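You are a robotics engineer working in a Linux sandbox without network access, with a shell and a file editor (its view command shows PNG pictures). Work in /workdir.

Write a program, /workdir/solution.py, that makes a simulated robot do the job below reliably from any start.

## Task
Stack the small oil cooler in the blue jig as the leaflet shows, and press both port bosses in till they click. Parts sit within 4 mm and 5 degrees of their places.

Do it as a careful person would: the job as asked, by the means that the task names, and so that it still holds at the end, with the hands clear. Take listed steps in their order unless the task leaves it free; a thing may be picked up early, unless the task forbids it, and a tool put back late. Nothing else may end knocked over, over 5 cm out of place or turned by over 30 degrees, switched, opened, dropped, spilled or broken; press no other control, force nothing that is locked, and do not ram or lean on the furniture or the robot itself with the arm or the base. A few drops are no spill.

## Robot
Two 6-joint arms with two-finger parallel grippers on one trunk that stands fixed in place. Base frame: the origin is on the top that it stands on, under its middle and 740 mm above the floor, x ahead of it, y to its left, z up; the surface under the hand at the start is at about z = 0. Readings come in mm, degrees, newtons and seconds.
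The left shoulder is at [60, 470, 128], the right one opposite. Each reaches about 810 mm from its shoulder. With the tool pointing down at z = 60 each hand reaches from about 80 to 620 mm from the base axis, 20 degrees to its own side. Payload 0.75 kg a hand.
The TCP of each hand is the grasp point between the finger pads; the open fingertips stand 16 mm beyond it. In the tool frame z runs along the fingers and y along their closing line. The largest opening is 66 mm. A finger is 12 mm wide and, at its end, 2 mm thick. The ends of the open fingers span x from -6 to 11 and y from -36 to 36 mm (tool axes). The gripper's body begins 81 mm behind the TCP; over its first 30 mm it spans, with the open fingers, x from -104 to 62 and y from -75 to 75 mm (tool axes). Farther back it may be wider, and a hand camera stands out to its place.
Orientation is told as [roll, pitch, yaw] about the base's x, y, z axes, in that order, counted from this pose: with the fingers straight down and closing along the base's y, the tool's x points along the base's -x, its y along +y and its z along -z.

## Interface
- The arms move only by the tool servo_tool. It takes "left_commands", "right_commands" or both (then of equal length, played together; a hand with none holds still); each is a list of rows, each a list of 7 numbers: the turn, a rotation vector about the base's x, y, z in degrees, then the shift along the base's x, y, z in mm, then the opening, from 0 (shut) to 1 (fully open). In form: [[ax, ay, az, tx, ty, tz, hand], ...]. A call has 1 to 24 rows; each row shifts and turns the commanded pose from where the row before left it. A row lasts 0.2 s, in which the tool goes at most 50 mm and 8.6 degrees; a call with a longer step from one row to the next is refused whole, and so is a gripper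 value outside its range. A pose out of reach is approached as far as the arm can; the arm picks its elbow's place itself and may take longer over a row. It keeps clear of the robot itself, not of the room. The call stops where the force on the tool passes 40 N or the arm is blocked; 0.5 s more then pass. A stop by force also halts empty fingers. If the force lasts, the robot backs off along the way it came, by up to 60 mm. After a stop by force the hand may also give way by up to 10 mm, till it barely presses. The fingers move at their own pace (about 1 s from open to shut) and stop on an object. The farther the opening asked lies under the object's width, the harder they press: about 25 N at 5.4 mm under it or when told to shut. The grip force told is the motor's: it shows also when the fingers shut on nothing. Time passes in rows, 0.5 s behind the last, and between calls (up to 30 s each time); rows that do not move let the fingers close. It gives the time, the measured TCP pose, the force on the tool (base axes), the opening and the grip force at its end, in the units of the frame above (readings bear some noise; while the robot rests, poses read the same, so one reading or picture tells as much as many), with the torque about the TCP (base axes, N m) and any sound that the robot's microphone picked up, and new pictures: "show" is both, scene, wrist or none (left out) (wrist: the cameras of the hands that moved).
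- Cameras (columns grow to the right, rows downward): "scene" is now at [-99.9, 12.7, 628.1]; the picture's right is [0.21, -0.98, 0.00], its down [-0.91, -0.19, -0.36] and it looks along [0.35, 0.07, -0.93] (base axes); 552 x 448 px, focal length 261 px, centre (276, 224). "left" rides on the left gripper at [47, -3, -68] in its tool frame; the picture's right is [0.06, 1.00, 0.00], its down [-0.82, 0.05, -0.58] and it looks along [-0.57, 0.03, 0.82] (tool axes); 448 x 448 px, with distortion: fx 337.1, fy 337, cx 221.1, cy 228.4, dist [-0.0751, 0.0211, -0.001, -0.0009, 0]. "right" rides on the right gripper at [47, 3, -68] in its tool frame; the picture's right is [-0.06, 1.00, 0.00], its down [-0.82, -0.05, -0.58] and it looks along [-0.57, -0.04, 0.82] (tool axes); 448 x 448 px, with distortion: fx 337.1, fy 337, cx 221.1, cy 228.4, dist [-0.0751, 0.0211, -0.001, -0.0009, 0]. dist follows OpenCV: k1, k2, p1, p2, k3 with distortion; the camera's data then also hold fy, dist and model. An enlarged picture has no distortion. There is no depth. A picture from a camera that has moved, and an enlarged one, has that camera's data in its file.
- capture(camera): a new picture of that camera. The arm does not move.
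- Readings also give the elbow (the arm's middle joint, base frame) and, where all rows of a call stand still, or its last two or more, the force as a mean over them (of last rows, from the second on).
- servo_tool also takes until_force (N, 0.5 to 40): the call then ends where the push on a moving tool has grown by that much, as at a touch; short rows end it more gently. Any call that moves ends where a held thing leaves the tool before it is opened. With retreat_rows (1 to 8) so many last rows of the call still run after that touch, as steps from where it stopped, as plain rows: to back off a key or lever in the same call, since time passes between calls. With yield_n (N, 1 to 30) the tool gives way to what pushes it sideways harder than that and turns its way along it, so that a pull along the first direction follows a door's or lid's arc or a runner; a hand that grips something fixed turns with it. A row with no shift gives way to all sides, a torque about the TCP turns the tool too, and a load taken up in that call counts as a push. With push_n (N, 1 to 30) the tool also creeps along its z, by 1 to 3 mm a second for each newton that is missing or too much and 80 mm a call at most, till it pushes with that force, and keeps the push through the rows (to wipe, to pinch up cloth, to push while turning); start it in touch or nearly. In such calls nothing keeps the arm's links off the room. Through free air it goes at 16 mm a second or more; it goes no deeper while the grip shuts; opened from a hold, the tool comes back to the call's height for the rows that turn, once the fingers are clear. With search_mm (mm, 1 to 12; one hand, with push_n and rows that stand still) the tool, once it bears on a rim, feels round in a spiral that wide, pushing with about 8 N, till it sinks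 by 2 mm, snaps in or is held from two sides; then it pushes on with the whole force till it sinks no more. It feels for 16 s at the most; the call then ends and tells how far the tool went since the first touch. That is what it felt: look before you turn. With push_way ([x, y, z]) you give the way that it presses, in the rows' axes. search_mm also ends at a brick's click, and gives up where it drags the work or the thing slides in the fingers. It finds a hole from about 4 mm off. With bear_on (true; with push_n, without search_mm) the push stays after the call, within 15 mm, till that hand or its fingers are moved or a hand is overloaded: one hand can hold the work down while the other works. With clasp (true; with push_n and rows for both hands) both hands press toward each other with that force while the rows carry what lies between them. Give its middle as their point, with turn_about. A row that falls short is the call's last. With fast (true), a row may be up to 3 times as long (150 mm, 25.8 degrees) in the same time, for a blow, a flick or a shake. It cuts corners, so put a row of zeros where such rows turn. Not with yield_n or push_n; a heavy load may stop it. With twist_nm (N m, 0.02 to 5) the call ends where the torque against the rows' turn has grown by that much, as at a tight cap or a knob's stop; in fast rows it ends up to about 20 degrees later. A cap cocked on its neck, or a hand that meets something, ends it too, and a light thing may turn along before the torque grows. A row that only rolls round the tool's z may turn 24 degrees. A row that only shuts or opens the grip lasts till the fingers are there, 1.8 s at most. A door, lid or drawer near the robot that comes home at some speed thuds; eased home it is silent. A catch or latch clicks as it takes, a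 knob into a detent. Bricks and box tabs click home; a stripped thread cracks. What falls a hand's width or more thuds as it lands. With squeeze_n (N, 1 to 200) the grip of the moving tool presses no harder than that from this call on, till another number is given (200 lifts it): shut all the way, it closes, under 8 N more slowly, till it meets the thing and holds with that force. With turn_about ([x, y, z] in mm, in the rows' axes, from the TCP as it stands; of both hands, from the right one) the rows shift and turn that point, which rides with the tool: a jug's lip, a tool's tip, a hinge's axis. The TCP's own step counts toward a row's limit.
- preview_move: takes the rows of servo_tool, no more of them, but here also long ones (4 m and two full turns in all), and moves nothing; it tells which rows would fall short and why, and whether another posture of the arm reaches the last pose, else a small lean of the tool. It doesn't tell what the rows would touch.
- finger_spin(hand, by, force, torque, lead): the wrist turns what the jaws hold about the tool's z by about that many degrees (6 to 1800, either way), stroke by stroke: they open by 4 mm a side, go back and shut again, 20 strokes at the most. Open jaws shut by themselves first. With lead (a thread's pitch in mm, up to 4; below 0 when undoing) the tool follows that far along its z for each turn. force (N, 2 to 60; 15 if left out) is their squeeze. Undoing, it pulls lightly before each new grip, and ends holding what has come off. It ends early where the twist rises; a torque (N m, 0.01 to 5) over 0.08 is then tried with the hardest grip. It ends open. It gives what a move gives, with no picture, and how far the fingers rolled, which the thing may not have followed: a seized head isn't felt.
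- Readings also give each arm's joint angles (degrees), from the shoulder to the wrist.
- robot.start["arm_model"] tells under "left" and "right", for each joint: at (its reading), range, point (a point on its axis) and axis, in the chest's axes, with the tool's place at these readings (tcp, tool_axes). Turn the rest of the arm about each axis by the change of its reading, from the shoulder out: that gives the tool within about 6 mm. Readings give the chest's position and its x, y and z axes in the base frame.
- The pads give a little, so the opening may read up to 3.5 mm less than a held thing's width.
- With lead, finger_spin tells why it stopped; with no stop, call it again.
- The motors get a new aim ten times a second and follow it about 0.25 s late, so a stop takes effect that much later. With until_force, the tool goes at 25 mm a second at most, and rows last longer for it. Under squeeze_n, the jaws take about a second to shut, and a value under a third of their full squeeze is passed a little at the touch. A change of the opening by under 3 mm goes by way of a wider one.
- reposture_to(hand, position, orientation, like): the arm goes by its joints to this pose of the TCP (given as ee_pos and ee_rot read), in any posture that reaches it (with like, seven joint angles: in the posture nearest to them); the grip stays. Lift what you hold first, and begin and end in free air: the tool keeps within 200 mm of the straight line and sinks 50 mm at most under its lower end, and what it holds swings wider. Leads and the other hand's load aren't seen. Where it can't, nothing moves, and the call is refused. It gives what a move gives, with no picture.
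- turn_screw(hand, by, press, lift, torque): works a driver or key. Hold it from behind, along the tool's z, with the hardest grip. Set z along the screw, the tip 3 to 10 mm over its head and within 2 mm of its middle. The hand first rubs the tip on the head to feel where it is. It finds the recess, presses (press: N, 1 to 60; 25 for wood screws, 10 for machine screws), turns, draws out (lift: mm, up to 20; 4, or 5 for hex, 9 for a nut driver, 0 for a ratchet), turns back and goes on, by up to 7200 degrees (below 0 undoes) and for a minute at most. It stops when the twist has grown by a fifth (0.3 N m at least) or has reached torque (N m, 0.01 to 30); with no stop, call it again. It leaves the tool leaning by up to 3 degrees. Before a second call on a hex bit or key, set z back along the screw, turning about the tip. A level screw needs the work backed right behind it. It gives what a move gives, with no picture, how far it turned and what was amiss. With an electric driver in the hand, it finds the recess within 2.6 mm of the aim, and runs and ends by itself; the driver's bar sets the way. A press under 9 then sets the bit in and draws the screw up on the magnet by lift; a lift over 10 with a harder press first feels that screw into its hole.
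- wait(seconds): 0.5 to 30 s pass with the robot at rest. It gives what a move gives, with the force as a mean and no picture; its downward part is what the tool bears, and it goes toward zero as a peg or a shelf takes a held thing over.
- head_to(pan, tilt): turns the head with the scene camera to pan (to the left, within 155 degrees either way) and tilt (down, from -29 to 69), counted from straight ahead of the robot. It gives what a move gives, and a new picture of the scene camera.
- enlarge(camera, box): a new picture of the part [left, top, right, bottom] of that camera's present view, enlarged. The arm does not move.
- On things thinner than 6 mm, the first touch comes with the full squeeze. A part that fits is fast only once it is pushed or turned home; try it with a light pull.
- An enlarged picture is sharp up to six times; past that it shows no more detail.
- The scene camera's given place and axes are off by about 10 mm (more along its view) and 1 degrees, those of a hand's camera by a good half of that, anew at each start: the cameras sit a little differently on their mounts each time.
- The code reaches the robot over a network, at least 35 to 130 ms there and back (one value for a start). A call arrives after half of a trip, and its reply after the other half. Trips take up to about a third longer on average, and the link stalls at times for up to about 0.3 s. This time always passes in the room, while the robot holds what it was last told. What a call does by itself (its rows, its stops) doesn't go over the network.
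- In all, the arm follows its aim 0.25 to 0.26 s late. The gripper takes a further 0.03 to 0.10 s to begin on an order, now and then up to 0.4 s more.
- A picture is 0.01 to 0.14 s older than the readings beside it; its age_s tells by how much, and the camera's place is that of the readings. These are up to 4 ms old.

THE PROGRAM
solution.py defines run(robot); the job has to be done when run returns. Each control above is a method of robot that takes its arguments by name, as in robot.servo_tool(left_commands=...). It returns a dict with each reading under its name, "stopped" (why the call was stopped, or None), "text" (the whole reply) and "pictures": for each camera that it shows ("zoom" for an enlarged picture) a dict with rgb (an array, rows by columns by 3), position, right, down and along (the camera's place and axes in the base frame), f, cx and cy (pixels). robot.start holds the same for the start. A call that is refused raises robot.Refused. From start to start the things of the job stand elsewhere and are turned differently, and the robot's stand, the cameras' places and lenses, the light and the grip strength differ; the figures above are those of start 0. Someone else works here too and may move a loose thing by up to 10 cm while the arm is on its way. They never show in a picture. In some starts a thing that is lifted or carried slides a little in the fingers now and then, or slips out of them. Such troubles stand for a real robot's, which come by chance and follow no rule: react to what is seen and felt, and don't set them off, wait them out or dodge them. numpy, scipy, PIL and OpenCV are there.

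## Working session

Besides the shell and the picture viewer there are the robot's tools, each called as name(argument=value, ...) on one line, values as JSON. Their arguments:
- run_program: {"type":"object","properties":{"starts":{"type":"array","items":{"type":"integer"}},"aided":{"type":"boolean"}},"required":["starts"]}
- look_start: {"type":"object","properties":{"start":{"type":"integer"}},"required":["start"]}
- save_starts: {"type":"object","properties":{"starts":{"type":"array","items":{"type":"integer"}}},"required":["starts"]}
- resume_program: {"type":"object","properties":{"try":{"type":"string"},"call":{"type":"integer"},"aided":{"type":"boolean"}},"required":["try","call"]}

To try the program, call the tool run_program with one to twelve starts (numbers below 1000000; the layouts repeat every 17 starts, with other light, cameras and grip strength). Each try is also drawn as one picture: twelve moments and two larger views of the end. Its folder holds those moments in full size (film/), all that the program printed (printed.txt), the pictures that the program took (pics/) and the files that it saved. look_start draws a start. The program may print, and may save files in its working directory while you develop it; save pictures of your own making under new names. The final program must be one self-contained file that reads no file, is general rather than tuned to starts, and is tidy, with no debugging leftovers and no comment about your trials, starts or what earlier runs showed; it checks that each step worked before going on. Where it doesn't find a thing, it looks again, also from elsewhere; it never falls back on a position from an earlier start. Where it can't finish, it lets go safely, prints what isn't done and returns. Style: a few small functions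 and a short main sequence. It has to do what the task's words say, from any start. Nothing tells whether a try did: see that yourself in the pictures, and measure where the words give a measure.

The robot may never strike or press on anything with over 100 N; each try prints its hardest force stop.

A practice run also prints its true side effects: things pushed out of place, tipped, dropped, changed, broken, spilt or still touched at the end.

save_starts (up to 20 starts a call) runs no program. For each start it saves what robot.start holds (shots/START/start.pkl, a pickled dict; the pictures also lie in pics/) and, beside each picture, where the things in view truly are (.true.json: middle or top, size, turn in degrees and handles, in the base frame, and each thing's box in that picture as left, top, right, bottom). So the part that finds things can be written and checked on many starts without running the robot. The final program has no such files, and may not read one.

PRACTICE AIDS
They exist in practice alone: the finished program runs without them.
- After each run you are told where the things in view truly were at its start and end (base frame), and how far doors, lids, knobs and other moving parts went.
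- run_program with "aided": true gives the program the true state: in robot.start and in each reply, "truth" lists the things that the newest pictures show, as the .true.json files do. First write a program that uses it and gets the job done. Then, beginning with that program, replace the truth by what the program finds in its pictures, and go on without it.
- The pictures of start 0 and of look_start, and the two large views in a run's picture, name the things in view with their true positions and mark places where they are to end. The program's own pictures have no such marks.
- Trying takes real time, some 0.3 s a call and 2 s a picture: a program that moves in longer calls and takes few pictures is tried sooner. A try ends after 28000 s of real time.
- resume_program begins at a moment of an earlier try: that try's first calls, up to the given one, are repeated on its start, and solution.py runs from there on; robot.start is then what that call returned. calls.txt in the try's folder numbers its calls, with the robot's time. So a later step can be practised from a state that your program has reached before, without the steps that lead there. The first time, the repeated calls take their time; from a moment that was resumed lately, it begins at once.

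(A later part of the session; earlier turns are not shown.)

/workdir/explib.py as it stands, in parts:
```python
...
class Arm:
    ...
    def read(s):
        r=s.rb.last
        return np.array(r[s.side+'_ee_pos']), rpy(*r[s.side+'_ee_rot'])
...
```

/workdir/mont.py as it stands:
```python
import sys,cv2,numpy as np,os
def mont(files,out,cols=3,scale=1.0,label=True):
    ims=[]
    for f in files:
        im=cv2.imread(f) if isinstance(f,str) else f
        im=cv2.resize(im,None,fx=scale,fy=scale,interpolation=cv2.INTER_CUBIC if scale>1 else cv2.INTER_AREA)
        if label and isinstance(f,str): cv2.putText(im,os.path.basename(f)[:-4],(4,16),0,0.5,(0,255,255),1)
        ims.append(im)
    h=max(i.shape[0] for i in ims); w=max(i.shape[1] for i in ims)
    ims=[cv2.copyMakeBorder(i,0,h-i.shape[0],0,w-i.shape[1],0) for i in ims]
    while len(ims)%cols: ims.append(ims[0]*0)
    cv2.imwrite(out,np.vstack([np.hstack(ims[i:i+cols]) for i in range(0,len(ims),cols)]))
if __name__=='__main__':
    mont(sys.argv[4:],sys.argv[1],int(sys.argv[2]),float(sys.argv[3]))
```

run_program(starts=[1,18])

```text
start 1: the program ran to its end; ended at 61 s after 44 calls; force stops 0; side effects: none; picture: runs/005_start1/film.png
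truly, at the start (base frame, mm): lower tank middle [185.0, 330.0, 15.0], turned 83.0 degrees; flat tube middle [315.0, 312.0, 64.0], turned -97.0 degrees; flat tube middle [311.0, 282.0, 64.0], turned -97.0 degrees; flat tube middle [308.0, 252.0, 64.0], turned -97.0 degrees; flat tube middle [304.0, 223.0, 64.0], turned -97.0 degrees; flat tube middle [301.0, 193.0, 64.0], turned -97.0 degrees; flat tube middle [298.0, 163.0, 64.0], turned -97.0 degrees; side plate middle [318.0, 340.0, 64.0], turned -97.0 degrees; side plate middle [294.0, 131.0, 64.0], turned -97.0 degrees; fin strip middle [312.0, -209.0, 46.0], turned -92.0 degrees; fin strip middle [311.0, -239.0, 46.0], turned -92.0 degrees; fin strip middle [310.0, -269.0, 46.0], turned -92.0 degrees; fin strip middle [308.0, -299.0, 46.0], turned -92.0 degrees; fin strip middle [307.0, -329.0, 46.0], turned -92.0 degrees; fin strip middle [306.0, -359.0, 46.0], turned -92.0 degrees; fin strip middle [305.0, -389.0, 46.0], turned -92.0 degrees
truly, at the end (base frame, mm): lower tank middle [185.0, 330.0, 15.0], turned 83.0 degrees; flat tube middle [315.0, 312.0, 64.0], turned -97.0 degrees; flat tube middle [311.0, 282.0, 64.0], turned -97.0 degrees; flat tube middle [308.0, 252.0, 64.0], turned -97.0 degrees; flat tube middle [304.0, 223.0, 64.0], turned -97.0 degrees; flat tube middle [301.0, 193.0, 64.0], turned -97.0 degrees; flat tube middle [298.0, 163.0, 64.0], turned -97.0 degrees; side plate middle [318.0, 340.0, 64.0], turned -97.0 degrees; side plate middle [294.0, 131.0, 64.0], turned -97.0 degrees; fin strip middle [312.0, -209.0, 46.0], turned -92.0 degrees; fin strip middle [311.0, -239.0, 46.0], turned -92.0 degrees; fin strip middle [310.0, -269.0, 46.0], turned -92.0 degrees; fin strip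 middle [308.0, -299.0, 46.0], turned -92.0 degrees; fin strip middle [307.0, -329.0, 46.0], turned -92.0 degrees; fin strip middle [306.0, -359.0, 46.0], turned -92.0 degrees; fin strip middle [305.0, -389.0, 46.0], turned -92.0 degrees
real 64.04252910614014 1797926041.8651032

start 18: the program ran to its end; ended at 58 s after 44 calls; force stops 0; side effects: none; picture: runs/005_start18/film.png
truly, at the start (base frame, mm): lower tank middle [185.0, 330.0, 15.0], turned 83.0 degrees; flat tube middle [315.0, 312.0, 64.0], turned -97.0 degrees; flat tube middle [311.0, 282.0, 64.0], turned -97.0 degrees; flat tube middle [308.0, 252.0, 64.0], turned -97.0 degrees; flat tube middle [304.0, 223.0, 64.0], turned -97.0 degrees; flat tube middle [301.0, 193.0, 64.0], turned -97.0 degrees; flat tube middle [298.0, 163.0, 64.0], turned -97.0 degrees; side plate middle [318.0, 340.0, 64.0], turned -97.0 degrees; side plate middle [294.0, 131.0, 64.0], turned -97.0 degrees; fin strip middle [312.0, -209.0, 46.0], turned -92.0 degrees; fin strip middle [311.0, -239.0, 46.0], turned -92.0 degrees; fin strip middle [310.0, -269.0, 46.0], turned -92.0 degrees; fin strip middle [308.0, -299.0, 46.0], turned -92.0 degrees; fin strip middle [307.0, -329.0, 46.0], turned -92.0 degrees; fin strip middle [306.0, -359.0, 46.0], turned -92.0 degrees; fin strip middle [305.0, -389.0, 46.0], turned -92.0 degrees
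truly, at the end (base frame, mm): lower tank middle [185.0, 330.0, 15.0], turned 83.0 degrees; flat tube middle [315.0, 312.0, 64.0], turned -97.0 degrees; flat tube middle [311.0, 282.0, 64.0], turned -97.0 degrees; flat tube middle [308.0, 252.0, 64.0], turned -97.0 degrees; flat tube middle [304.0, 223.0, 64.0], turned -97.0 degrees; flat tube middle [301.0, 193.0, 64.0], turned -97.0 degrees; flat tube middle [298.0, 163.0, 64.0], turned -97.0 degrees; side plate middle [318.0, 340.0, 64.0], turned -97.0 degrees; side plate middle [294.0, 131.0, 64.0], turned -97.0 degrees; fin strip middle [312.0, -209.0, 46.0], turned -92.0 degrees; fin strip middle [311.0, -239.0, 46.0], turned -92.0 degrees; fin strip middle [310.0, -269.0, 46.0], turned -92.0 degrees; fin strip middle [308.0, -299.0, 46.0], turned -92.0 degrees; fin strip middle [307.0, -329.0, 46.0], turned -92.0 degrees; fin strip middle [306.0, -359.0, 46.0], turned -92.0 degrees; fin strip middle [305.0, -389.0, 46.0], turned -92.0 degrees
real 60.985840797424316 1797926041.7782795
```

```bash
cd /workdir; ls runs; ls runs/005*/pics/*.png | xargs -n1 basename | tr '\n' ' '
```

```text
002_start1
003_start1
004_start1
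005_start1
005_start18
000_left.png 000_right.png 000_scene.png 003_scene.png 004_zoom.png 005_left.png 006_left.png 008_left.png 011_left.png 012_zoom.png 013_zoom.png 014_left.png 015_zoom.png 016_zoom.png 019_left.png 020_zoom.png 021_left.png 023_zoom.png 024_left.png 025_zoom.png 029_right.png 030_zoom.png 031_zoom.png 032_right.png 034_zoom.png 035_zoom.png 037_right.png 038_zoom.png 040_right.png 041_zoom.png 043_right.png 045_zoom.png 046_zoom.png 048_scene.png 049_scene.png 050_zoom.png 052_zoom.png 000_left.png 000_right.png 000_scene.png 003_scene.png 004_zoom.png 005_left.png 006_left.png 008_left.png 011_left.png 012_zoom.png 013_zoom.png 014_left.png 015_zoom.png 016_zoom.png 019_left.png 020_zoom.png 021_left.png 022_zoom.png 023_left.png 025_zoom.png 028_right.png 030_zoom.png 031_zoom.png 032_right.png 033_zoom.png 034_zoom.png 037_right.png 038_zoom.png 039_right.png 040_zoom.png 042_right.png 044_zoom.png 045_zoom.png 047_scene.png 048_scene.png 049_zoom.png 051_zoom.png 
```

```bash
cd /workdir; P=runs/005_start1/pics; F=($(ls $P/*.png)); python3 mont.py tmp/a.png 4 1 ${F[@]:5:12};  python3 mont.py tmp/b.png 4 1 ${F[@]:17:12}; python3 mont.py tmp/c.png 3 1 ${F[@]:29:12}
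```

```text
(no output)
```

View /workdir/tmp/a.png

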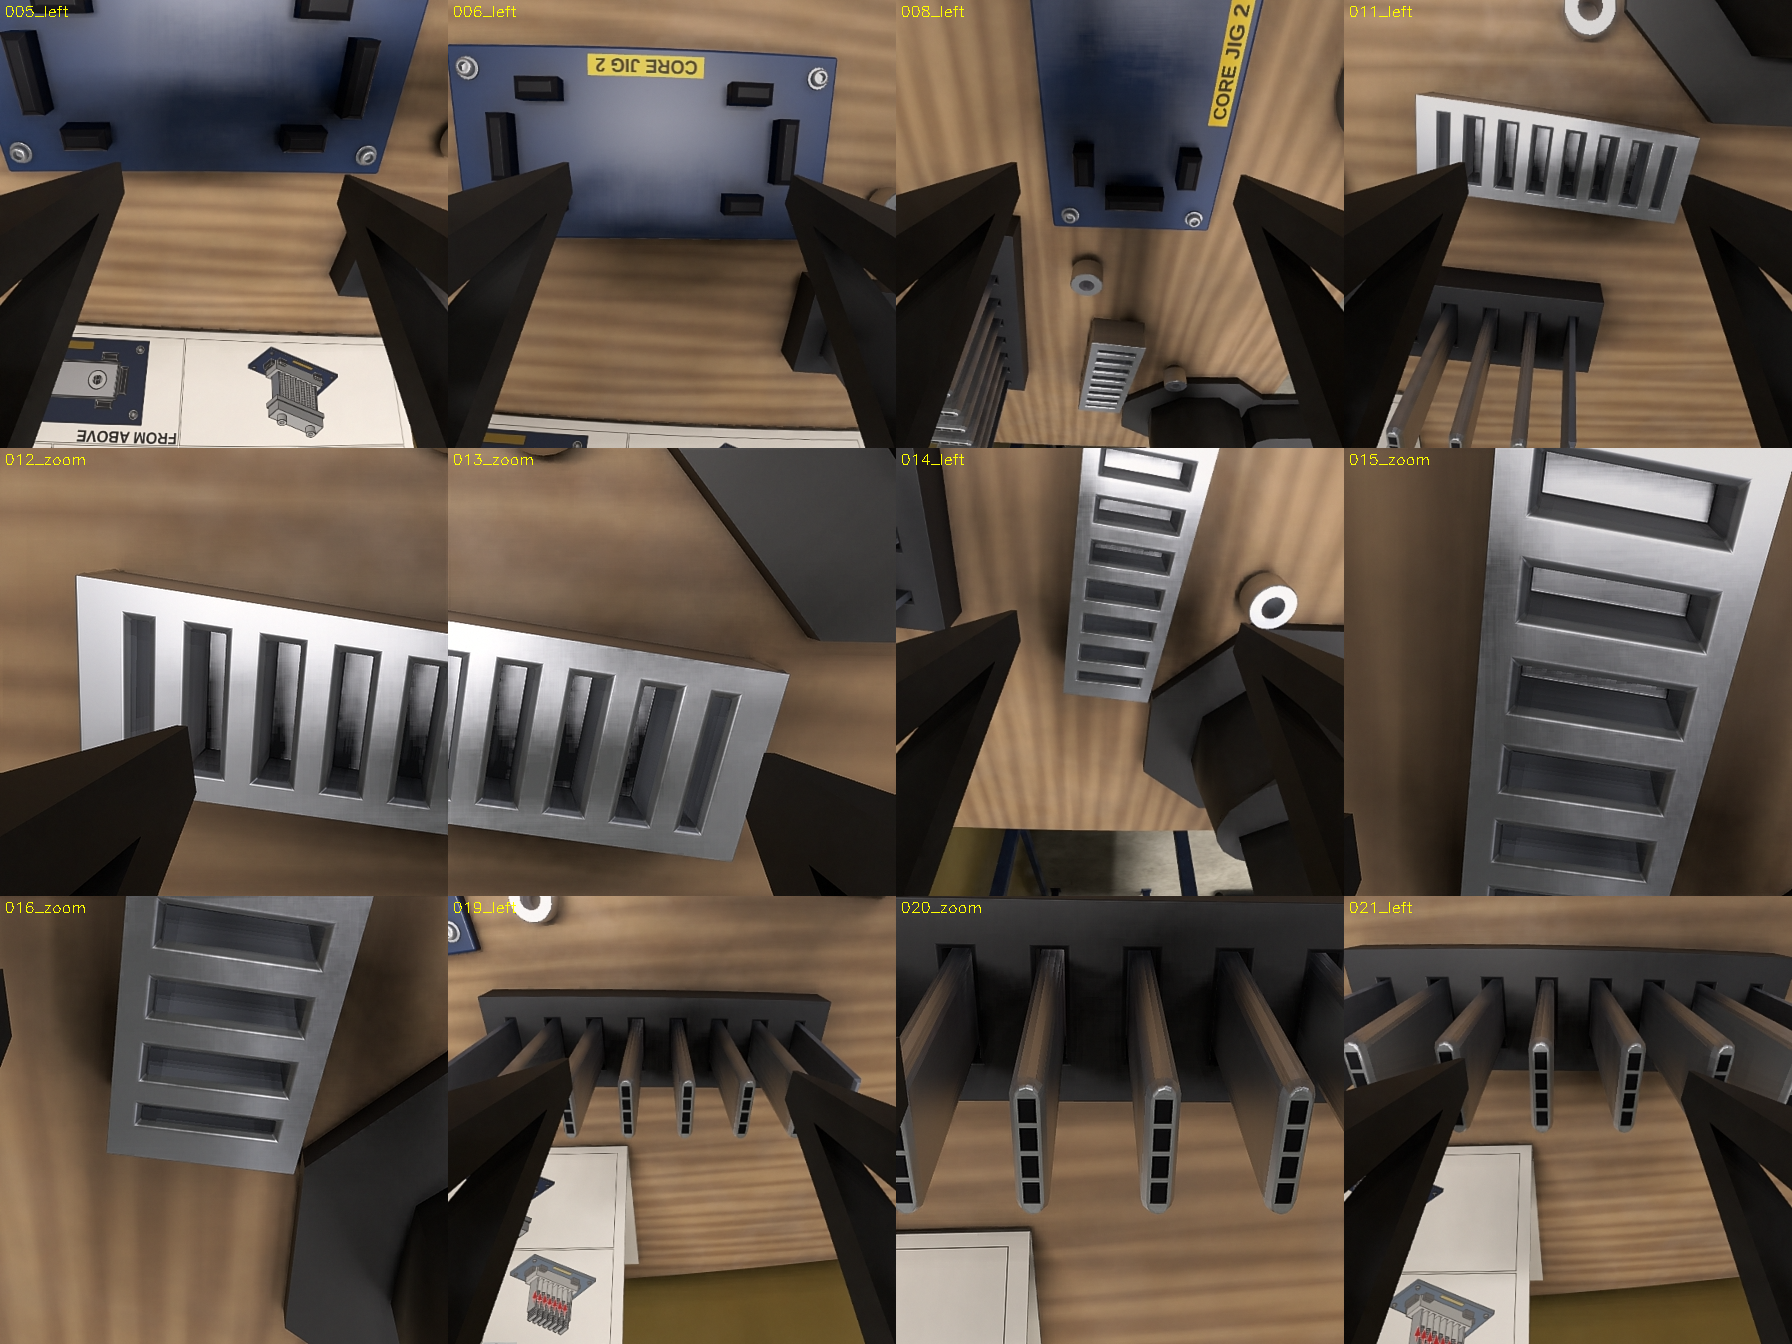

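View /workdir/tmp/b.png

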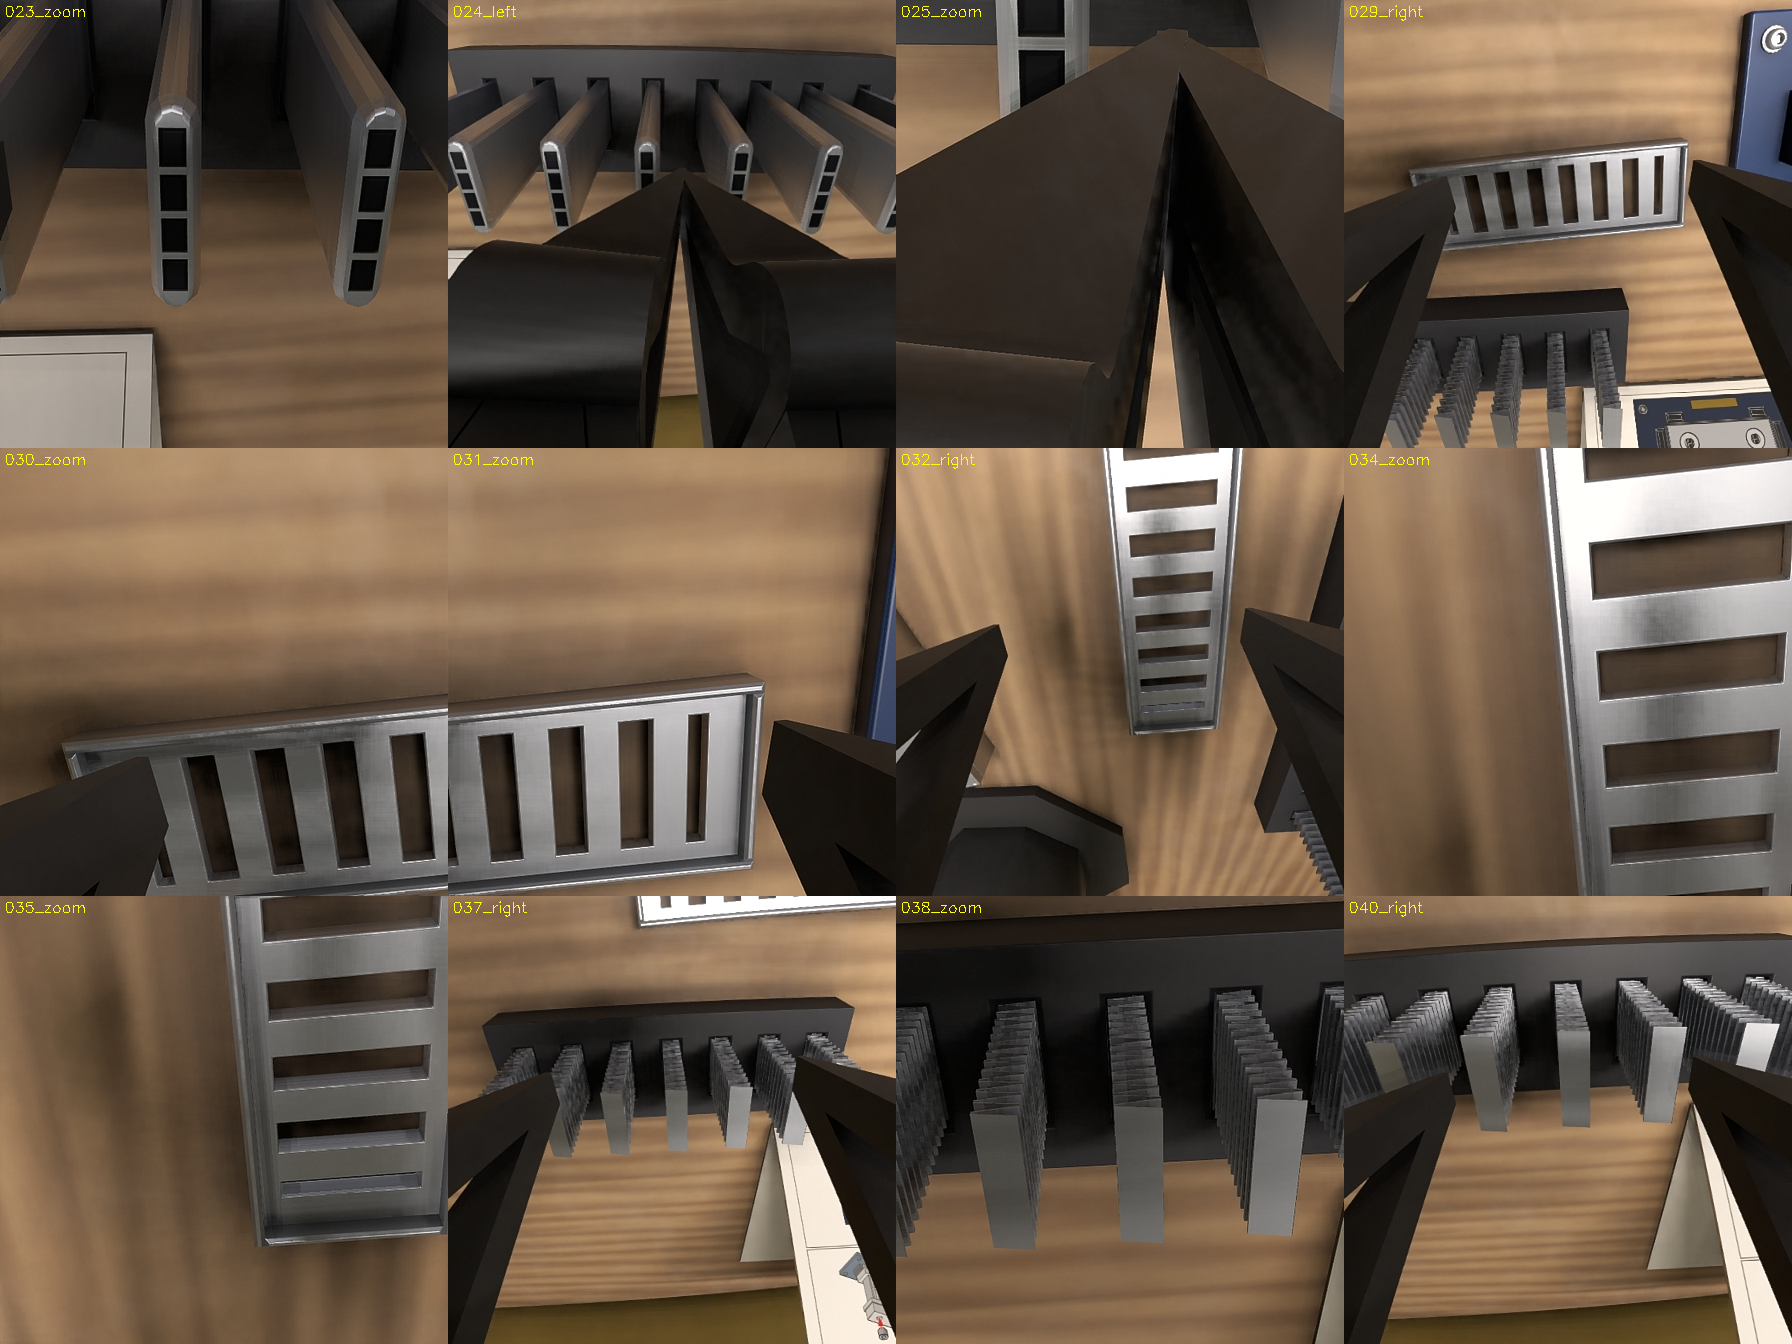

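View /workdir/tmp/c.png

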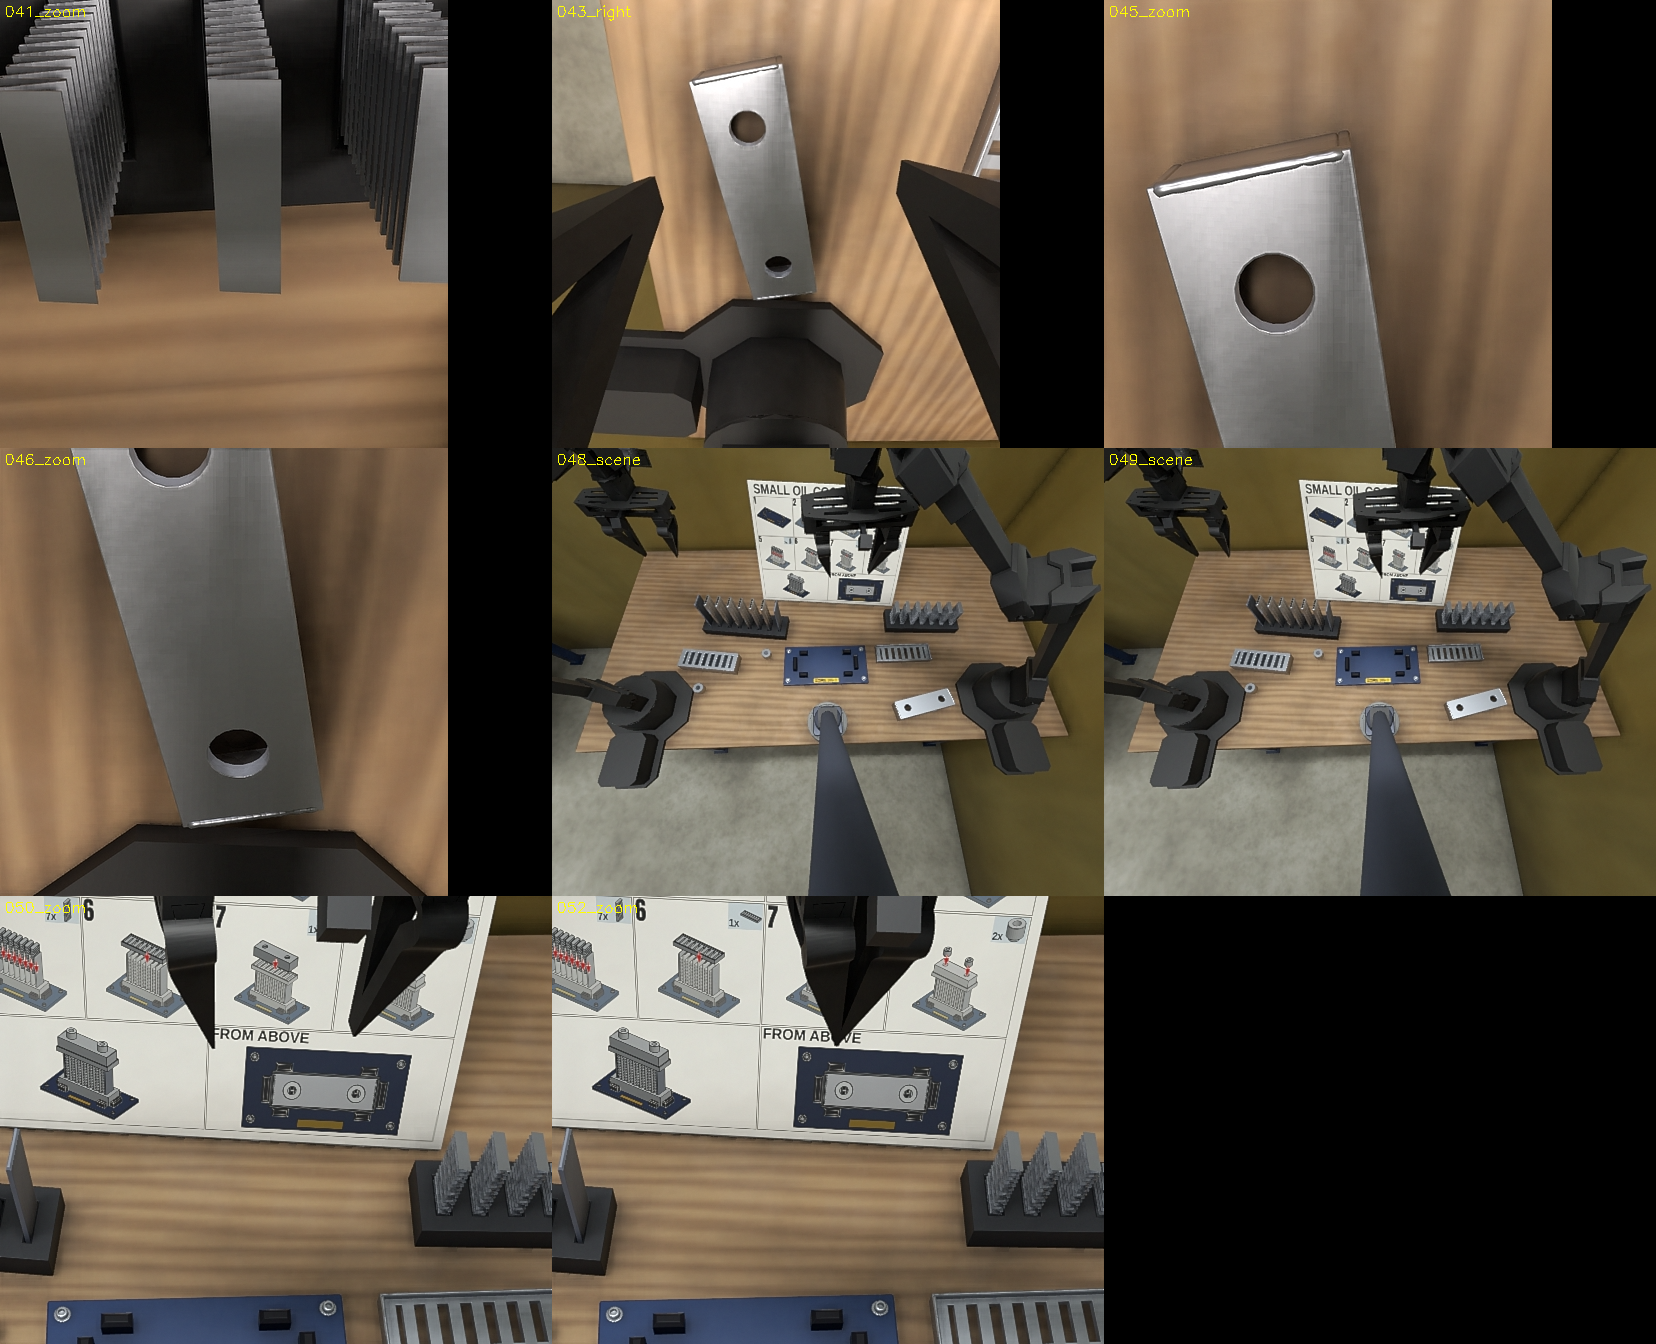

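```bash
cd /workdir; cat > dev.py <<'EOF'
import json,glob,os,pickle,numpy as np,cv2
np.set_printoptions(precision=2,suppress=True,linewidth=200)
def loadpic(f):
    d=json.load(open(f[:-4]+'.json')); d['rgb']=cv2.imread(f)[:,:,::-1].copy(); d['file']=f; return d
def pics(run): return sorted(glob.glob(run+'/pics/*.png'))
EOF
cat > tmp/an2.py <<'EOF'
import sys; sys.path.insert(0,'/workdir')
from dev import *
log=pickle.load(open('runs/005_start1/log.pkl','rb'))
for n,kw,r in log[-7:]:
    if n=='servo_tool': print(r['stopped'], r['right_ee_pos'], r['right_ee_rot'], [l for l in r['text'].split('\n') if not l.startswith(('left_','right_','chest','head','time'))])
def proj(d,P):
    R=np.array([d['right'],d['down'],d['along']]); c=(P-d['position'])@R.T
    return c[...,:2]/c[...,2:]*d['f']+[d['cx']-.5,d['cy']-.5]
def rect(f,z,c,h=(80,130),s=4):
    d=loadpic(f); xs=c[0]+h[0]-np.arange(2*h[0]*s)/s; ys=c[1]+h[1]-np.arange(2*h[1]*s)/s
    X,Y=np.meshgrid(xs,ys,indexing='ij'); u=proj(d,np.stack([X,Y,X*0+z],-1)).astype('f4')
    im=cv2.remap(d['rgb'][:,:,::-1],u[...,0],u[...,1],cv2.INTER_CUBIC)
    for k in range(0,2*h[0],10): cv2.line(im,(0,k*s),(8,k*s),(0,255,0))
    for k in range(0,2*h[1],10): cv2.line(im,(k*s,0),(k*s,8),(0,255,0))
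    return im
cv2.imwrite('tmp/a.png',np.vstack([rect('runs/005_start1/pics/004_zoom.png',8,(160,5))]))
for f in pics('runs/005_start1')[3:12]:
    d=loadpic(f); print(f[-13:],{k:v for k,v in d.items() if k in('f','cx','cy','position')})
EOF
python3 tmp/an2.py
```

```text
None [211.6, -151.2, 259.8] [0.3, -0.5, 6.9] ["right joints allow a turn about the tool's z of: [110.0, -230.0]"]
None [213.6, -46.3, 329.9] [0.3, -0.3, 7.0] ['right hand out of reach, approached as far as the arm can: row 5 (row 5: joint 5 at its end (1 is at the shoulder); short by 20.0 mm and 0.0 degrees)', "right joints allow a turn about the tool's z of: [110.0, -230.0]"]
None [212.2, -45.8, 330.1] [1.0, 1.1, 7.2] ['right hand out of reach, approached as far as the arm can: row 1 (row 1: joint 5 at its end (1 is at the shoulder); short by 1.0 mm and 6.0 degrees)', "right joints allow a turn about the tool's z of: [110.0, -230.0]"]
None [212.0, -46.2, 327.9] [0.6, 1.5, 7.2] ["right joints allow a turn about the tool's z of: [110.0, -230.0]"]
003_scene.png {'position': [-98.4, 0.0, 628.2], 'f': 229.8, 'cx': 276.0, 'cy': 224.0}
/004_zoom.png {'position': [-98.4, 0.0, 628.2], 'f': 1268.4, 'cx': 281.5, 'cy': 270.9}
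/005_left.png {'position': [131.9, 1.5, 198.7], 'f': 337.1, 'cx': 221.1, 'cy': 228.4}
/006_left.png {'position': [157.7, 0.1, 220.2], 'f': 337.1, 'cx': 221.1, 'cy': 228.4}
/008_left.png {'position': [174.0, -47.1, 206.0], 'f': 337.1, 'cx': 221.1, 'cy': 228.4}
/011_left.png {'position': [136.2, 327.6, 214.7], 'f': 337.1, 'cx': 221.1, 'cy': 228.4}
/012_zoom.png {'position': [136.1, 327.6, 214.6], 'f': 727.5, 'cx': 405.7, 'cy': 422.1}
/013_zoom.png {'position': [136.1, 327.6, 214.6], 'f': 726.3, 'cx': 46.1, 'cy': 422.1}
/014_left.png {'position': [185.3, 264.1, 184.9], 'f': 337.1, 'cx': 221.1, 'cy': 228.4}
```

View /workdir/tmp/a.png

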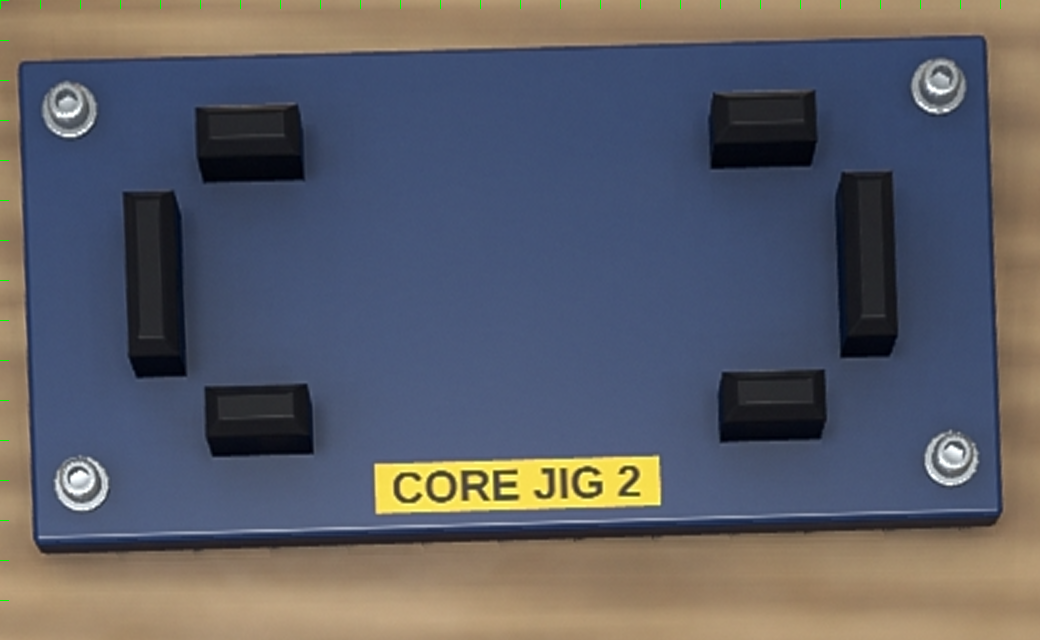

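```bash
cd /workdir; mkdir -p src; cat > src/a_geom.py <<'EOF'
import cv2
import numpy as np
from scipy.spatial.transform import Rotation

cv2.setNumThreads(1)
DEG = np.pi / 180


# ---------------------------------------------------------------- poses (4 x 4, mm)

def pose(x=0.0, y=0.0, z=0.0, rx=0.0, ry=0.0, rz=0.0):
    """A shift and a rotation vector in degrees, as a matrix."""
    m = np.eye(4)
    m[:3, :3] = cv2.Rodrigues(np.array([rx, ry, rz], float) * DEG)[0]
    m[:3, 3] = x, y, z
    return m


def twist(m):
    """The six numbers that pose() takes."""
    return np.r_[m[:3, 3], Rotation.from_matrix(m[:3, :3]).as_rotvec(degrees=True)]


def inv(m):
    out = np.eye(4)
    out[:3, :3] = m[:3, :3].T
    out[:3, 3] = -m[:3, :3].T @ m[:3, 3]
    return out


def apply(m, points):
    return np.asarray(points, float) @ m[:3, :3].T + m[:3, 3]


def yaw_of(m):
    return np.arctan2(m[1, 0], m[0, 0]) / DEG


def frame(position, *axes):
    m = np.eye(4)
    m[:3, :3] = Rotation.from_matrix(np.column_stack(axes)).as_matrix()
    m[:3, 3] = position
    return m


def unit(v):
    return v / np.maximum(np.linalg.norm(v, axis=-1, keepdims=True), 1e-9)
EOF
cat > src/b_vision.py <<'EOF'


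# ---------------------------------------------------------------- outlines and their fit to pictures

# What a picture does on crossing an edge outward, as a direction in Lab colour; ANY takes every contrast.
ANY, DARK, LIGHT, GREY, YELLOW = (0, 0, 0), (1, 0, 0), (-1, 0, 0), (0, 0.4, 1.6), (-0.4, 0, -0.9)


def line(a, b, out=(0, 0, 0), cue=ANY, step=3.0, trim=1.0):
    """Samples of an edge; each row holds a point, the tangent, the outward side and the colour cue."""
    a, b = np.array(a, float), np.array(b, float)
    length = np.linalg.norm(b - a)
    n = max(1, round((length - 2 * trim) / step))
    along = trim + (np.arange(n) + 0.5) / n * (length - 2 * trim)
    tangent = (b - a) / length
    return np.c_[a + along[:, None] * tangent, np.tile(np.r_[tangent, out, cue], (n, 1))]


def rectangle(x, y, z, length, width, cue=ANY, step=3.0, trim=1.0):
    a, b = length / 2, width / 2
    return np.vstack([line((x - a, y + s * b, z), (x + a, y + s * b, z), (0, s, 0), cue, step, trim) for s in (-1, 1)]
                     + [line((x + s * a, y - b, z), (x + s * a, y + b, z), (s, 0, 0), cue, step, trim) for s in (-1, 1)])


def uprights(length, width, z0, z1, cue=ANY, step=3.0):
    return np.vstack([line((s * length / 2, t * width / 2, z0), (s * length / 2, t * width / 2, z1), (s, t, 0), cue, step)
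                      for s in (-1, 1) for t in (-1, 1)])


def circle(x, y, z, radius, cue=ANY, n=24):
    a = np.arange(n) * 2 * np.pi / n
    out = np.c_[np.cos(a), np.sin(a), 0 * a]
    return np.c_[out * radius + (x, y, z), np.cross((0, 0, 1), out), out, np.tile(cue, (n, 1))]


def moved(m, edges):
    r = m[:3, :3].T
    return np.c_[apply(m, edges[:, :3]), edges[:, 3:6] @ r, edges[:, 6:9] @ r, edges[:, 9:]]


def block(m, length, width, z0, z1):
    """A box as six planes (n, d); inside, n.p + d is negative."""
    planes = np.array([[1, 0, 0, -length / 2], [-1, 0, 0, -length / 2], [0, 1, 0, -width / 2],
                       [0, -1, 0, -width / 2], [0, 0, 1, -z1], [0, 0, -1, z0]], float)
    return planes @ inv(m)


def hidden(points, eye, solids):
    """Which points lie behind one of the convex solids."""
    if not len(solids):
        return np.zeros(len(points), bool)
    planes = np.array(solids)
    start = planes[..., :3] @ points.T + planes[..., 3:]
    rate = (planes[..., :3] @ eye + planes[..., 3])[..., None] - start
    t = -start / np.where(abs(rate) < 1e-9, 1e-9, rate)
    enter = np.where(rate < 0, t, 0).max(1).clip(0)
    leave = np.where(rate >= 0, t, 1).min(1).clip(None, 1)
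    return (enter < leave).any(0)


class View:
    """A picture with its lens, its camera's pose and its colour gradients."""

    def __init__(self, picture, camera=None):
        self.rgb = picture["rgb"]
        self.camera = camera if camera is not None else frame(
            picture["position"], picture["right"], picture["down"], picture["along"])
        self.focal = np.array([picture["f"], picture.get("fy", picture["f"])])
        self.centre = np.array([picture["cx"], picture["cy"]]) - 0.5
        self.dist = np.array(picture.get("dist", np.zeros(5)), float)
        self.size = np.array(self.rgb.shape[1::-1])
        lab = cv2.cvtColor(self.rgb.astype("f4") / 255, cv2.COLOR_RGB2Lab)
        self.lab = lab * np.float32([2.0, 2.5, 2.5])
        smooth = cv2.GaussianBlur(self.lab, (0, 0), 0.8)
        self.slopes = [cv2.Scharr(smooth, cv2.CV_32F, *d, scale=1 / 32) for d in ((1, 0), (0, 1))]

    def project(self, points):
        local = (points - self.camera[:3, 3]) @ self.camera[:3, :3]
        xy = (local[..., :2] / np.maximum(local[..., 2:], 1.0)).clip(-3, 3)
        if self.dist.any():
            k1, k2, p1, p2, k3 = self.dist
            x, y, r2 = xy[..., :1], xy[..., 1:], (xy ** 2).sum(-1, keepdims=True).clip(None, 1.5)
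            xy = xy * (1 + r2 * (k1 + r2 * (k2 + r2 * k3))) + 2 * (p2 * x + p1 * y) * xy + r2 * (p2, p1)
        return xy * self.focal + self.centre

    def inside(self, pixels, margin=3):
        return ((pixels > margin) & (pixels < self.size - 1 - margin)).all(-1)

    def scale(self, point):
        """Pixels per millimetre at a point."""
        return self.focal[0] / max((point - self.camera[:3, 3]) @ self.camera[:3, 2], 1.0)

    def sight(self, edges, solids, margin=3):
        """The visible samples of the edges, their pixels and their outward normals in the picture."""
        pixels = self.project(edges[:, :3])
        keep = self.inside(pixels, margin)
        keep[keep] = ~hidden(edges[keep, :3], self.camera[:3, 3], solids)
        edges, pixels = edges[keep], pixels[keep]
        normal = unit(self.project(edges[:, :3] + 0.1 * edges[:, 3:6]) - pixels)[:, ::-1] * (1, -1)
        side = ((self.project(edges[:, :3] + 0.1 * edges[:, 6:9]) - pixels) * normal).sum(1)
        return edges, pixels, normal * np.where(side < 0, -1, 1)[:, None]

    def contrast(self, pixels, normal, cue):
        """How clearly (0 to 1) an edge of that direction and cue runs through each pixel; pixels is N x K x 2."""
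        gx, gy = (cv2.remap(g, pixels.astype("f4"), None, cv2.INTER_LINEAR) for g in self.slopes)
        nx, ny = (normal[:, i, None, None].astype("f4") for i in (0, 1))
        across, along = gx * nx + gy * ny, gy * nx - gx * ny
        size = np.sqrt(np.einsum("nkc,nkc->nk", across, across))
        cued = np.einsum("nkc,nc->nk", across, cue.astype("f4"))
        strength = np.where(cue.any(1)[:, None], cued, size) - 0.7 * np.sqrt(np.einsum("nkc,nkc->nk", along, along))
        strength = (strength - 0.7).clip(0)
        return strength / (strength + 6)

    def peaks(self, pixels, normal, cue, reach):
        """Offsets and clarities of the five clearest edges across each sample."""
        steps = np.arange(-int(reach) - 4, int(reach) + 5)
        c = self.contrast(pixels[:, None] + steps[:, None] * normal[:, None], normal, cue)
        left, mid, right = c[:, :-2], c[:, 1:-1], c[:, 2:]
        clarity = mid * ((mid > left) & (mid >= right))
        offset = steps[1:-1] + 0.5 * (right - left) / np.maximum(2 * mid - left - right, 1e-6)
        best = np.argsort(-clarity, 1)[:, :5]
        return np.take_along_axis(offset, best, 1).clip(-999, 999), np.take_along_axis(clarity, best, 1)


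def matches(view, edges, solids, blur):
    """For the visible samples: their points, normals, offsets to the picture's edges, and weights."""
    edges, pixels, normal = view.sight(edges, solids)
    if not len(edges):
        return None
    offset, clarity = view.peaks(pixels, normal, edges[:, 9:], 2.5 * blur)
    odds = clarity ** 2 * np.exp(-0.5 * (offset / blur) ** 2)
    total = odds.sum(1)
    return edges[:, :3], normal, (odds * offset).sum(1) / (total + 1e-9), total / (total + 0.04)


def refine(edges, guess, views, solids=(), own=(), spread=(5, 5, 5, 2, 2, 2), prior=None, blur=2.0):
    """Fits the pose of a model to the pictures' edges, first loosely (blur, mm), then tightly.

    spread is how far the pose may be from the prior, in the model's axes; own are the model's solids, which move
    with it. Gives the pose, the share of the visible outline that was found, and the pose's standard deviations.
    """
    prior = guess if prior is None else prior
    stiffness = np.diag(1 / np.square(np.array(spread, float)))
    for width in np.r_[np.geomspace(blur, 0.25, 7), 0.25, 0.25]:
        hessian, gradient, weights = stiffness.copy(), stiffness @ twist(inv(guess) @ prior), []
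        placed, blocking = moved(guess, edges), list(solids) + [s @ inv(guess) for s in own]
        for view in views:
            sigma = max(0.9, width * view.scale(placed[:, :3].mean(0)))
            found = matches(view, placed, blocking, sigma)
            if found is None:
                continue
            points, normal, offset, weight = found
            pixels = view.project(points)
            pull = np.stack([((view.project(points + 0.01 * axis) - pixels) * normal).sum(1) * 100
                             for axis in guess[:3, :3].T], 1)
            jacobian = np.c_[pull, np.cross(apply(inv(guess), points), pull) * DEG]
            weighted = jacobian.T * weight / (1.5 * sigma) ** 2
            hessian += weighted @ jacobian
            gradient += weighted @ offset
            weights.extend(weight)
        guess = guess @ pose(*np.linalg.solve(hessian, gradient))
    share = np.mean(weights) if len(weights) >= 8 else 0.0
    return guess, share, np.sqrt(np.diag(np.linalg.inv(hessian)))
EOF
cat >> dev.py <<'EOF'
def load(*names):
    g={}
    for n in names: exec(compile(open(f'/workdir/src/{n}.py').read(),f'/workdir/src/{n}.py','exec'),g)
    return {k:v for k,v in g.items() if not k.startswith('__')}
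def draw(view,edges,solids=(),s=2,col=(0,255,0),im=None):
    if im is None: im=cv2.resize(view.rgb[:,:,::-1],None,fx=s,fy=s,interpolation=cv2.INTER_CUBIC)
    e,p,n=view.sight(edges,solids)
    for u in p: cv2.circle(im,tuple(np.int32(((u+.5)*s-.5)*16)),12,col,-1,cv2.LINE_AA,4)
    return im
def rectify(view,m,z,hx,hy,s=6):
    X,Y=np.meshgrid(-hx+np.arange(2*hx*s)/s,hy-np.arange(2*hy*s)/s)
    P=np.stack([X,Y,X*0+z],-1)@m[:3,:3].T+m[:3,3]
    u=view.project(P).astype('f4'); im=cv2.remap(view.rgb[:,:,::-1],u,None,cv2.INTER_CUBIC)
    for k in range(-hx//10*10,hx,10):
        cv2.line(im,((k+hx)*s,0),((k+hx)*s,8),(0,255,0)); cv2.putText(im,str(k),((k+hx)*s-8,20),0,.35,(0,255,0))
    for k in range(-hy//10*10,hy,10):
        cv2.line(im,(0,(hy-k)*s),(8,(hy-k)*s),(0,255,0)); cv2.putText(im,str(k),(10,(hy-k)*s+4),0,.35,(0,255,0))
    return im
def pnp(view,P,U):
    K=np.array([[view.focal[0],0,view.centre[0]],[0,view.focal[1],view.centre[1]],[0,0,1]])
    ok,r,t=cv2.solvePnP(np.float64(P),np.float64(U),K,view.dist,flags=cv2.SOLVEPNP_SQPNP)
    m=np.eye(4); m[:3,:3]=cv2.Rodrigues(r)[0]; m[:3,3]=t.ravel(); return view.camera@m
EOF
cat > tmp/an3.py <<'EOF'
import sys; sys.path.insert(0,'/workdir')
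from dev import *
globals().update(load('a_geom','b_vision'))
from mont import mont
V=lambda n: View(loadpic(glob.glob(f'runs/005_start1/pics/{n:03d}_*.png')[0]))
v=V(11); a,b=V(12),V(13); a.camera=b.camera=v.camera
m=pnp(v,[[-80,27,30],[80,27,30],[80,-27,30],[-80,-27,30]],[[72,94],[355,137],[333,222],[75,185]])
print(twist(m))
m,sh,sd=refine(rectangle(0,0,30,160,54,GREY),m,[a,b],spread=[20]*6,blur=3)
print(twist(m),sh,sd)
ims=[rectify(a,m,30,90,32,8),rectify(b,m,30,90,32,8)]
mont(ims,'tmp/a.png',1)
EOF
python3 tmp/an3.py
```

```text
[188.78 323.15  -7.73  -0.09  -2.72  85.43]
[190.17 322.44  -6.18  -2.94  -1.33  84.7 ] 0.8197971272854668 [0.08 0.19 0.17 0.36 0.42 0.08]
```

View /workdir/tmp/a.png

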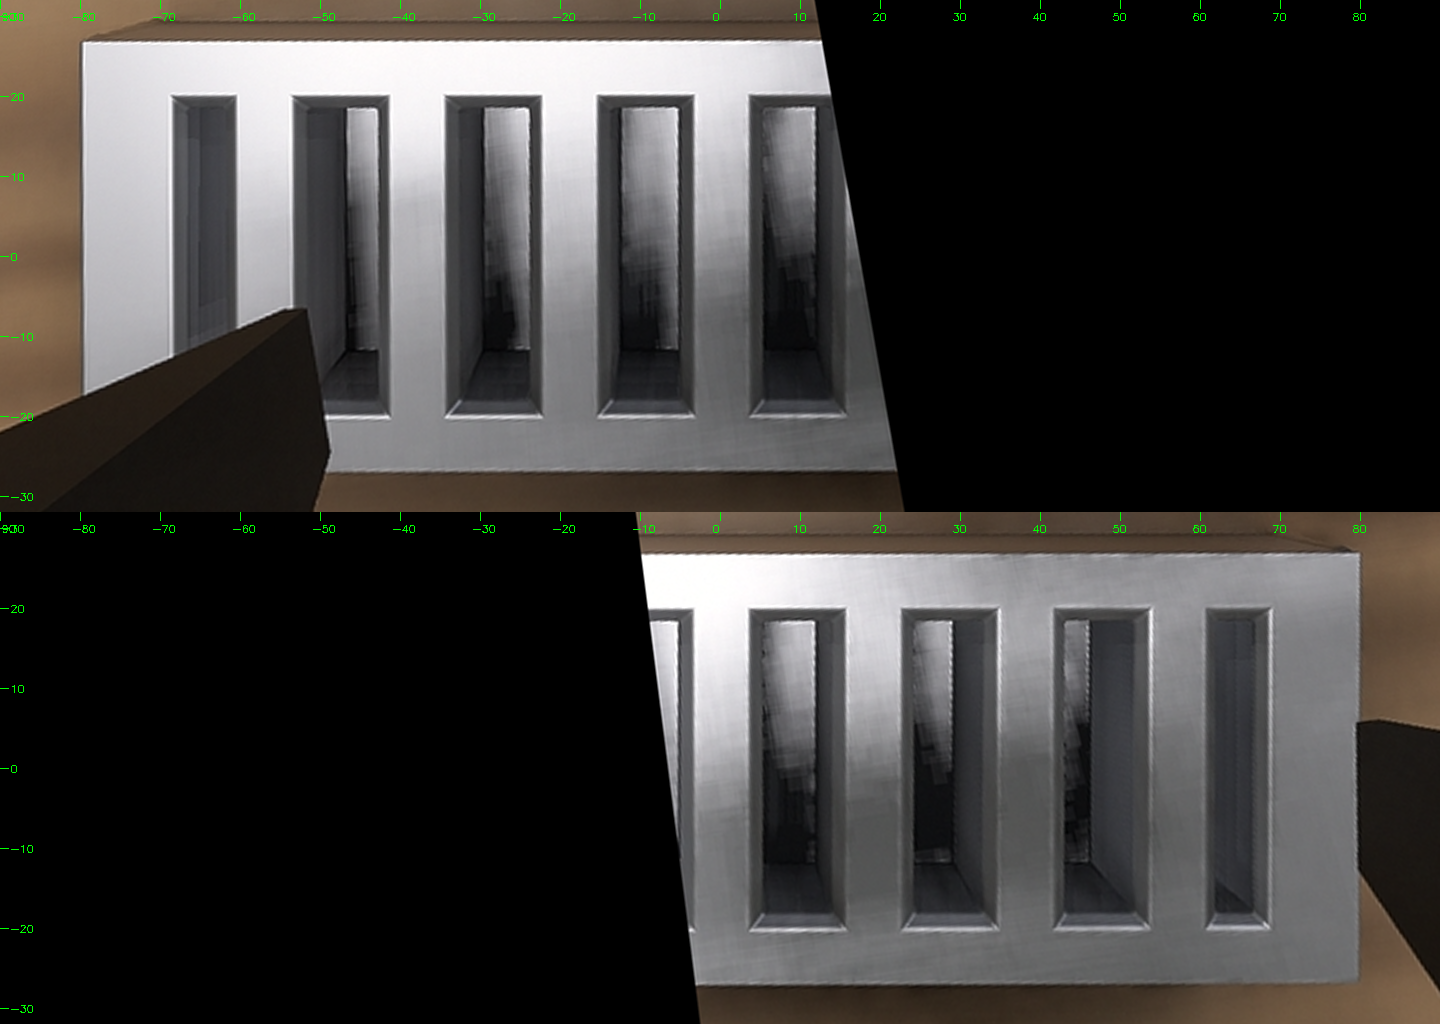

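```bash
cd /workdir; cat > tmp/an4.py <<'EOF'
import sys; sys.path.insert(0,'/workdir')
from dev import *
globals().update(load('a_geom','b_vision'))
from mont import mont
V=lambda n,r='005_start1': View(loadpic(glob.glob(f'runs/{r}/pics/{n:03d}_*.png')[0]))
SL=[-47.5,-28.5,-9.5,9.5,28.5,47.5]
v=V(29); a,b=V(30),V(31); a.camera=b.camera=v.camera
# slot corners picked in picture 031
m=pnp(b,[[47.5-4.6,18.6,4],[47.5+4.6,18.6,4],[47.5+4.6,-18.6,4],[47.5-4.6,-18.6,4],[9.5-4.6,18.6,4],[9.5-4.6,-18.6,4]],[[170,273],[205,271],[205,399],[173,402],[30,287],[42,415]])
E=np.vstack([rectangle(x,0,4,9.2,37.2,ANY) for x in SL])
m,sh,sd=refine(E,m,[a,b],spread=[20]*6,blur=1.5)
print(twist(m),sh,sd, apply(inv(m),a.camera[:3,3]))
ims=[np.maximum(rectify(a,m,4,90,34,8)*(np.arange(1440)<720)[None,:,None].astype('u1'),rectify(b,m,4,90,34,8)*(np.arange(1440)>=720)[None,:,None].astype('u1'))]
v=V(32); a,b=V(34),V(35); a.camera=b.camera=v.camera
m2=pnp(v,[[-47.5+4.6,18.6,4],[-47.5+4.6,-18.6,4],[28.5+4.6,18.6,4],[28.5+4.6,-18.6,4]],[[243,232],[310,226],[230,40],[321,31]])
m2,sh,sd=refine(E,m2,[v,a,b],spread=[20]*6,blur=1.5)
print(twist(m2),sh,sd, apply(inv(m2),a.camera[:3,3]))
ims+=[rectify(b,m2,4,90,34,8),rectify(a,m2,4,90,34,8)]
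mont(ims,'tmp/a.png',1,0.9)
EOF
python3 tmp/an4.py
```

```text
[ 206.52 -235.37    8.06   -1.96    0.6    92.18] 0.930386207550942 [0.03 0.11 0.19 0.58 0.31 0.13] [  7.39  68.32 197.04]
[ 203.4  -214.94   31.66    2.72   20.9    85.8 ] 0.388477085688543 [0.05 0.15 0.2  0.64 0.36 0.17] [ 19.9   56.59 129.34]
```

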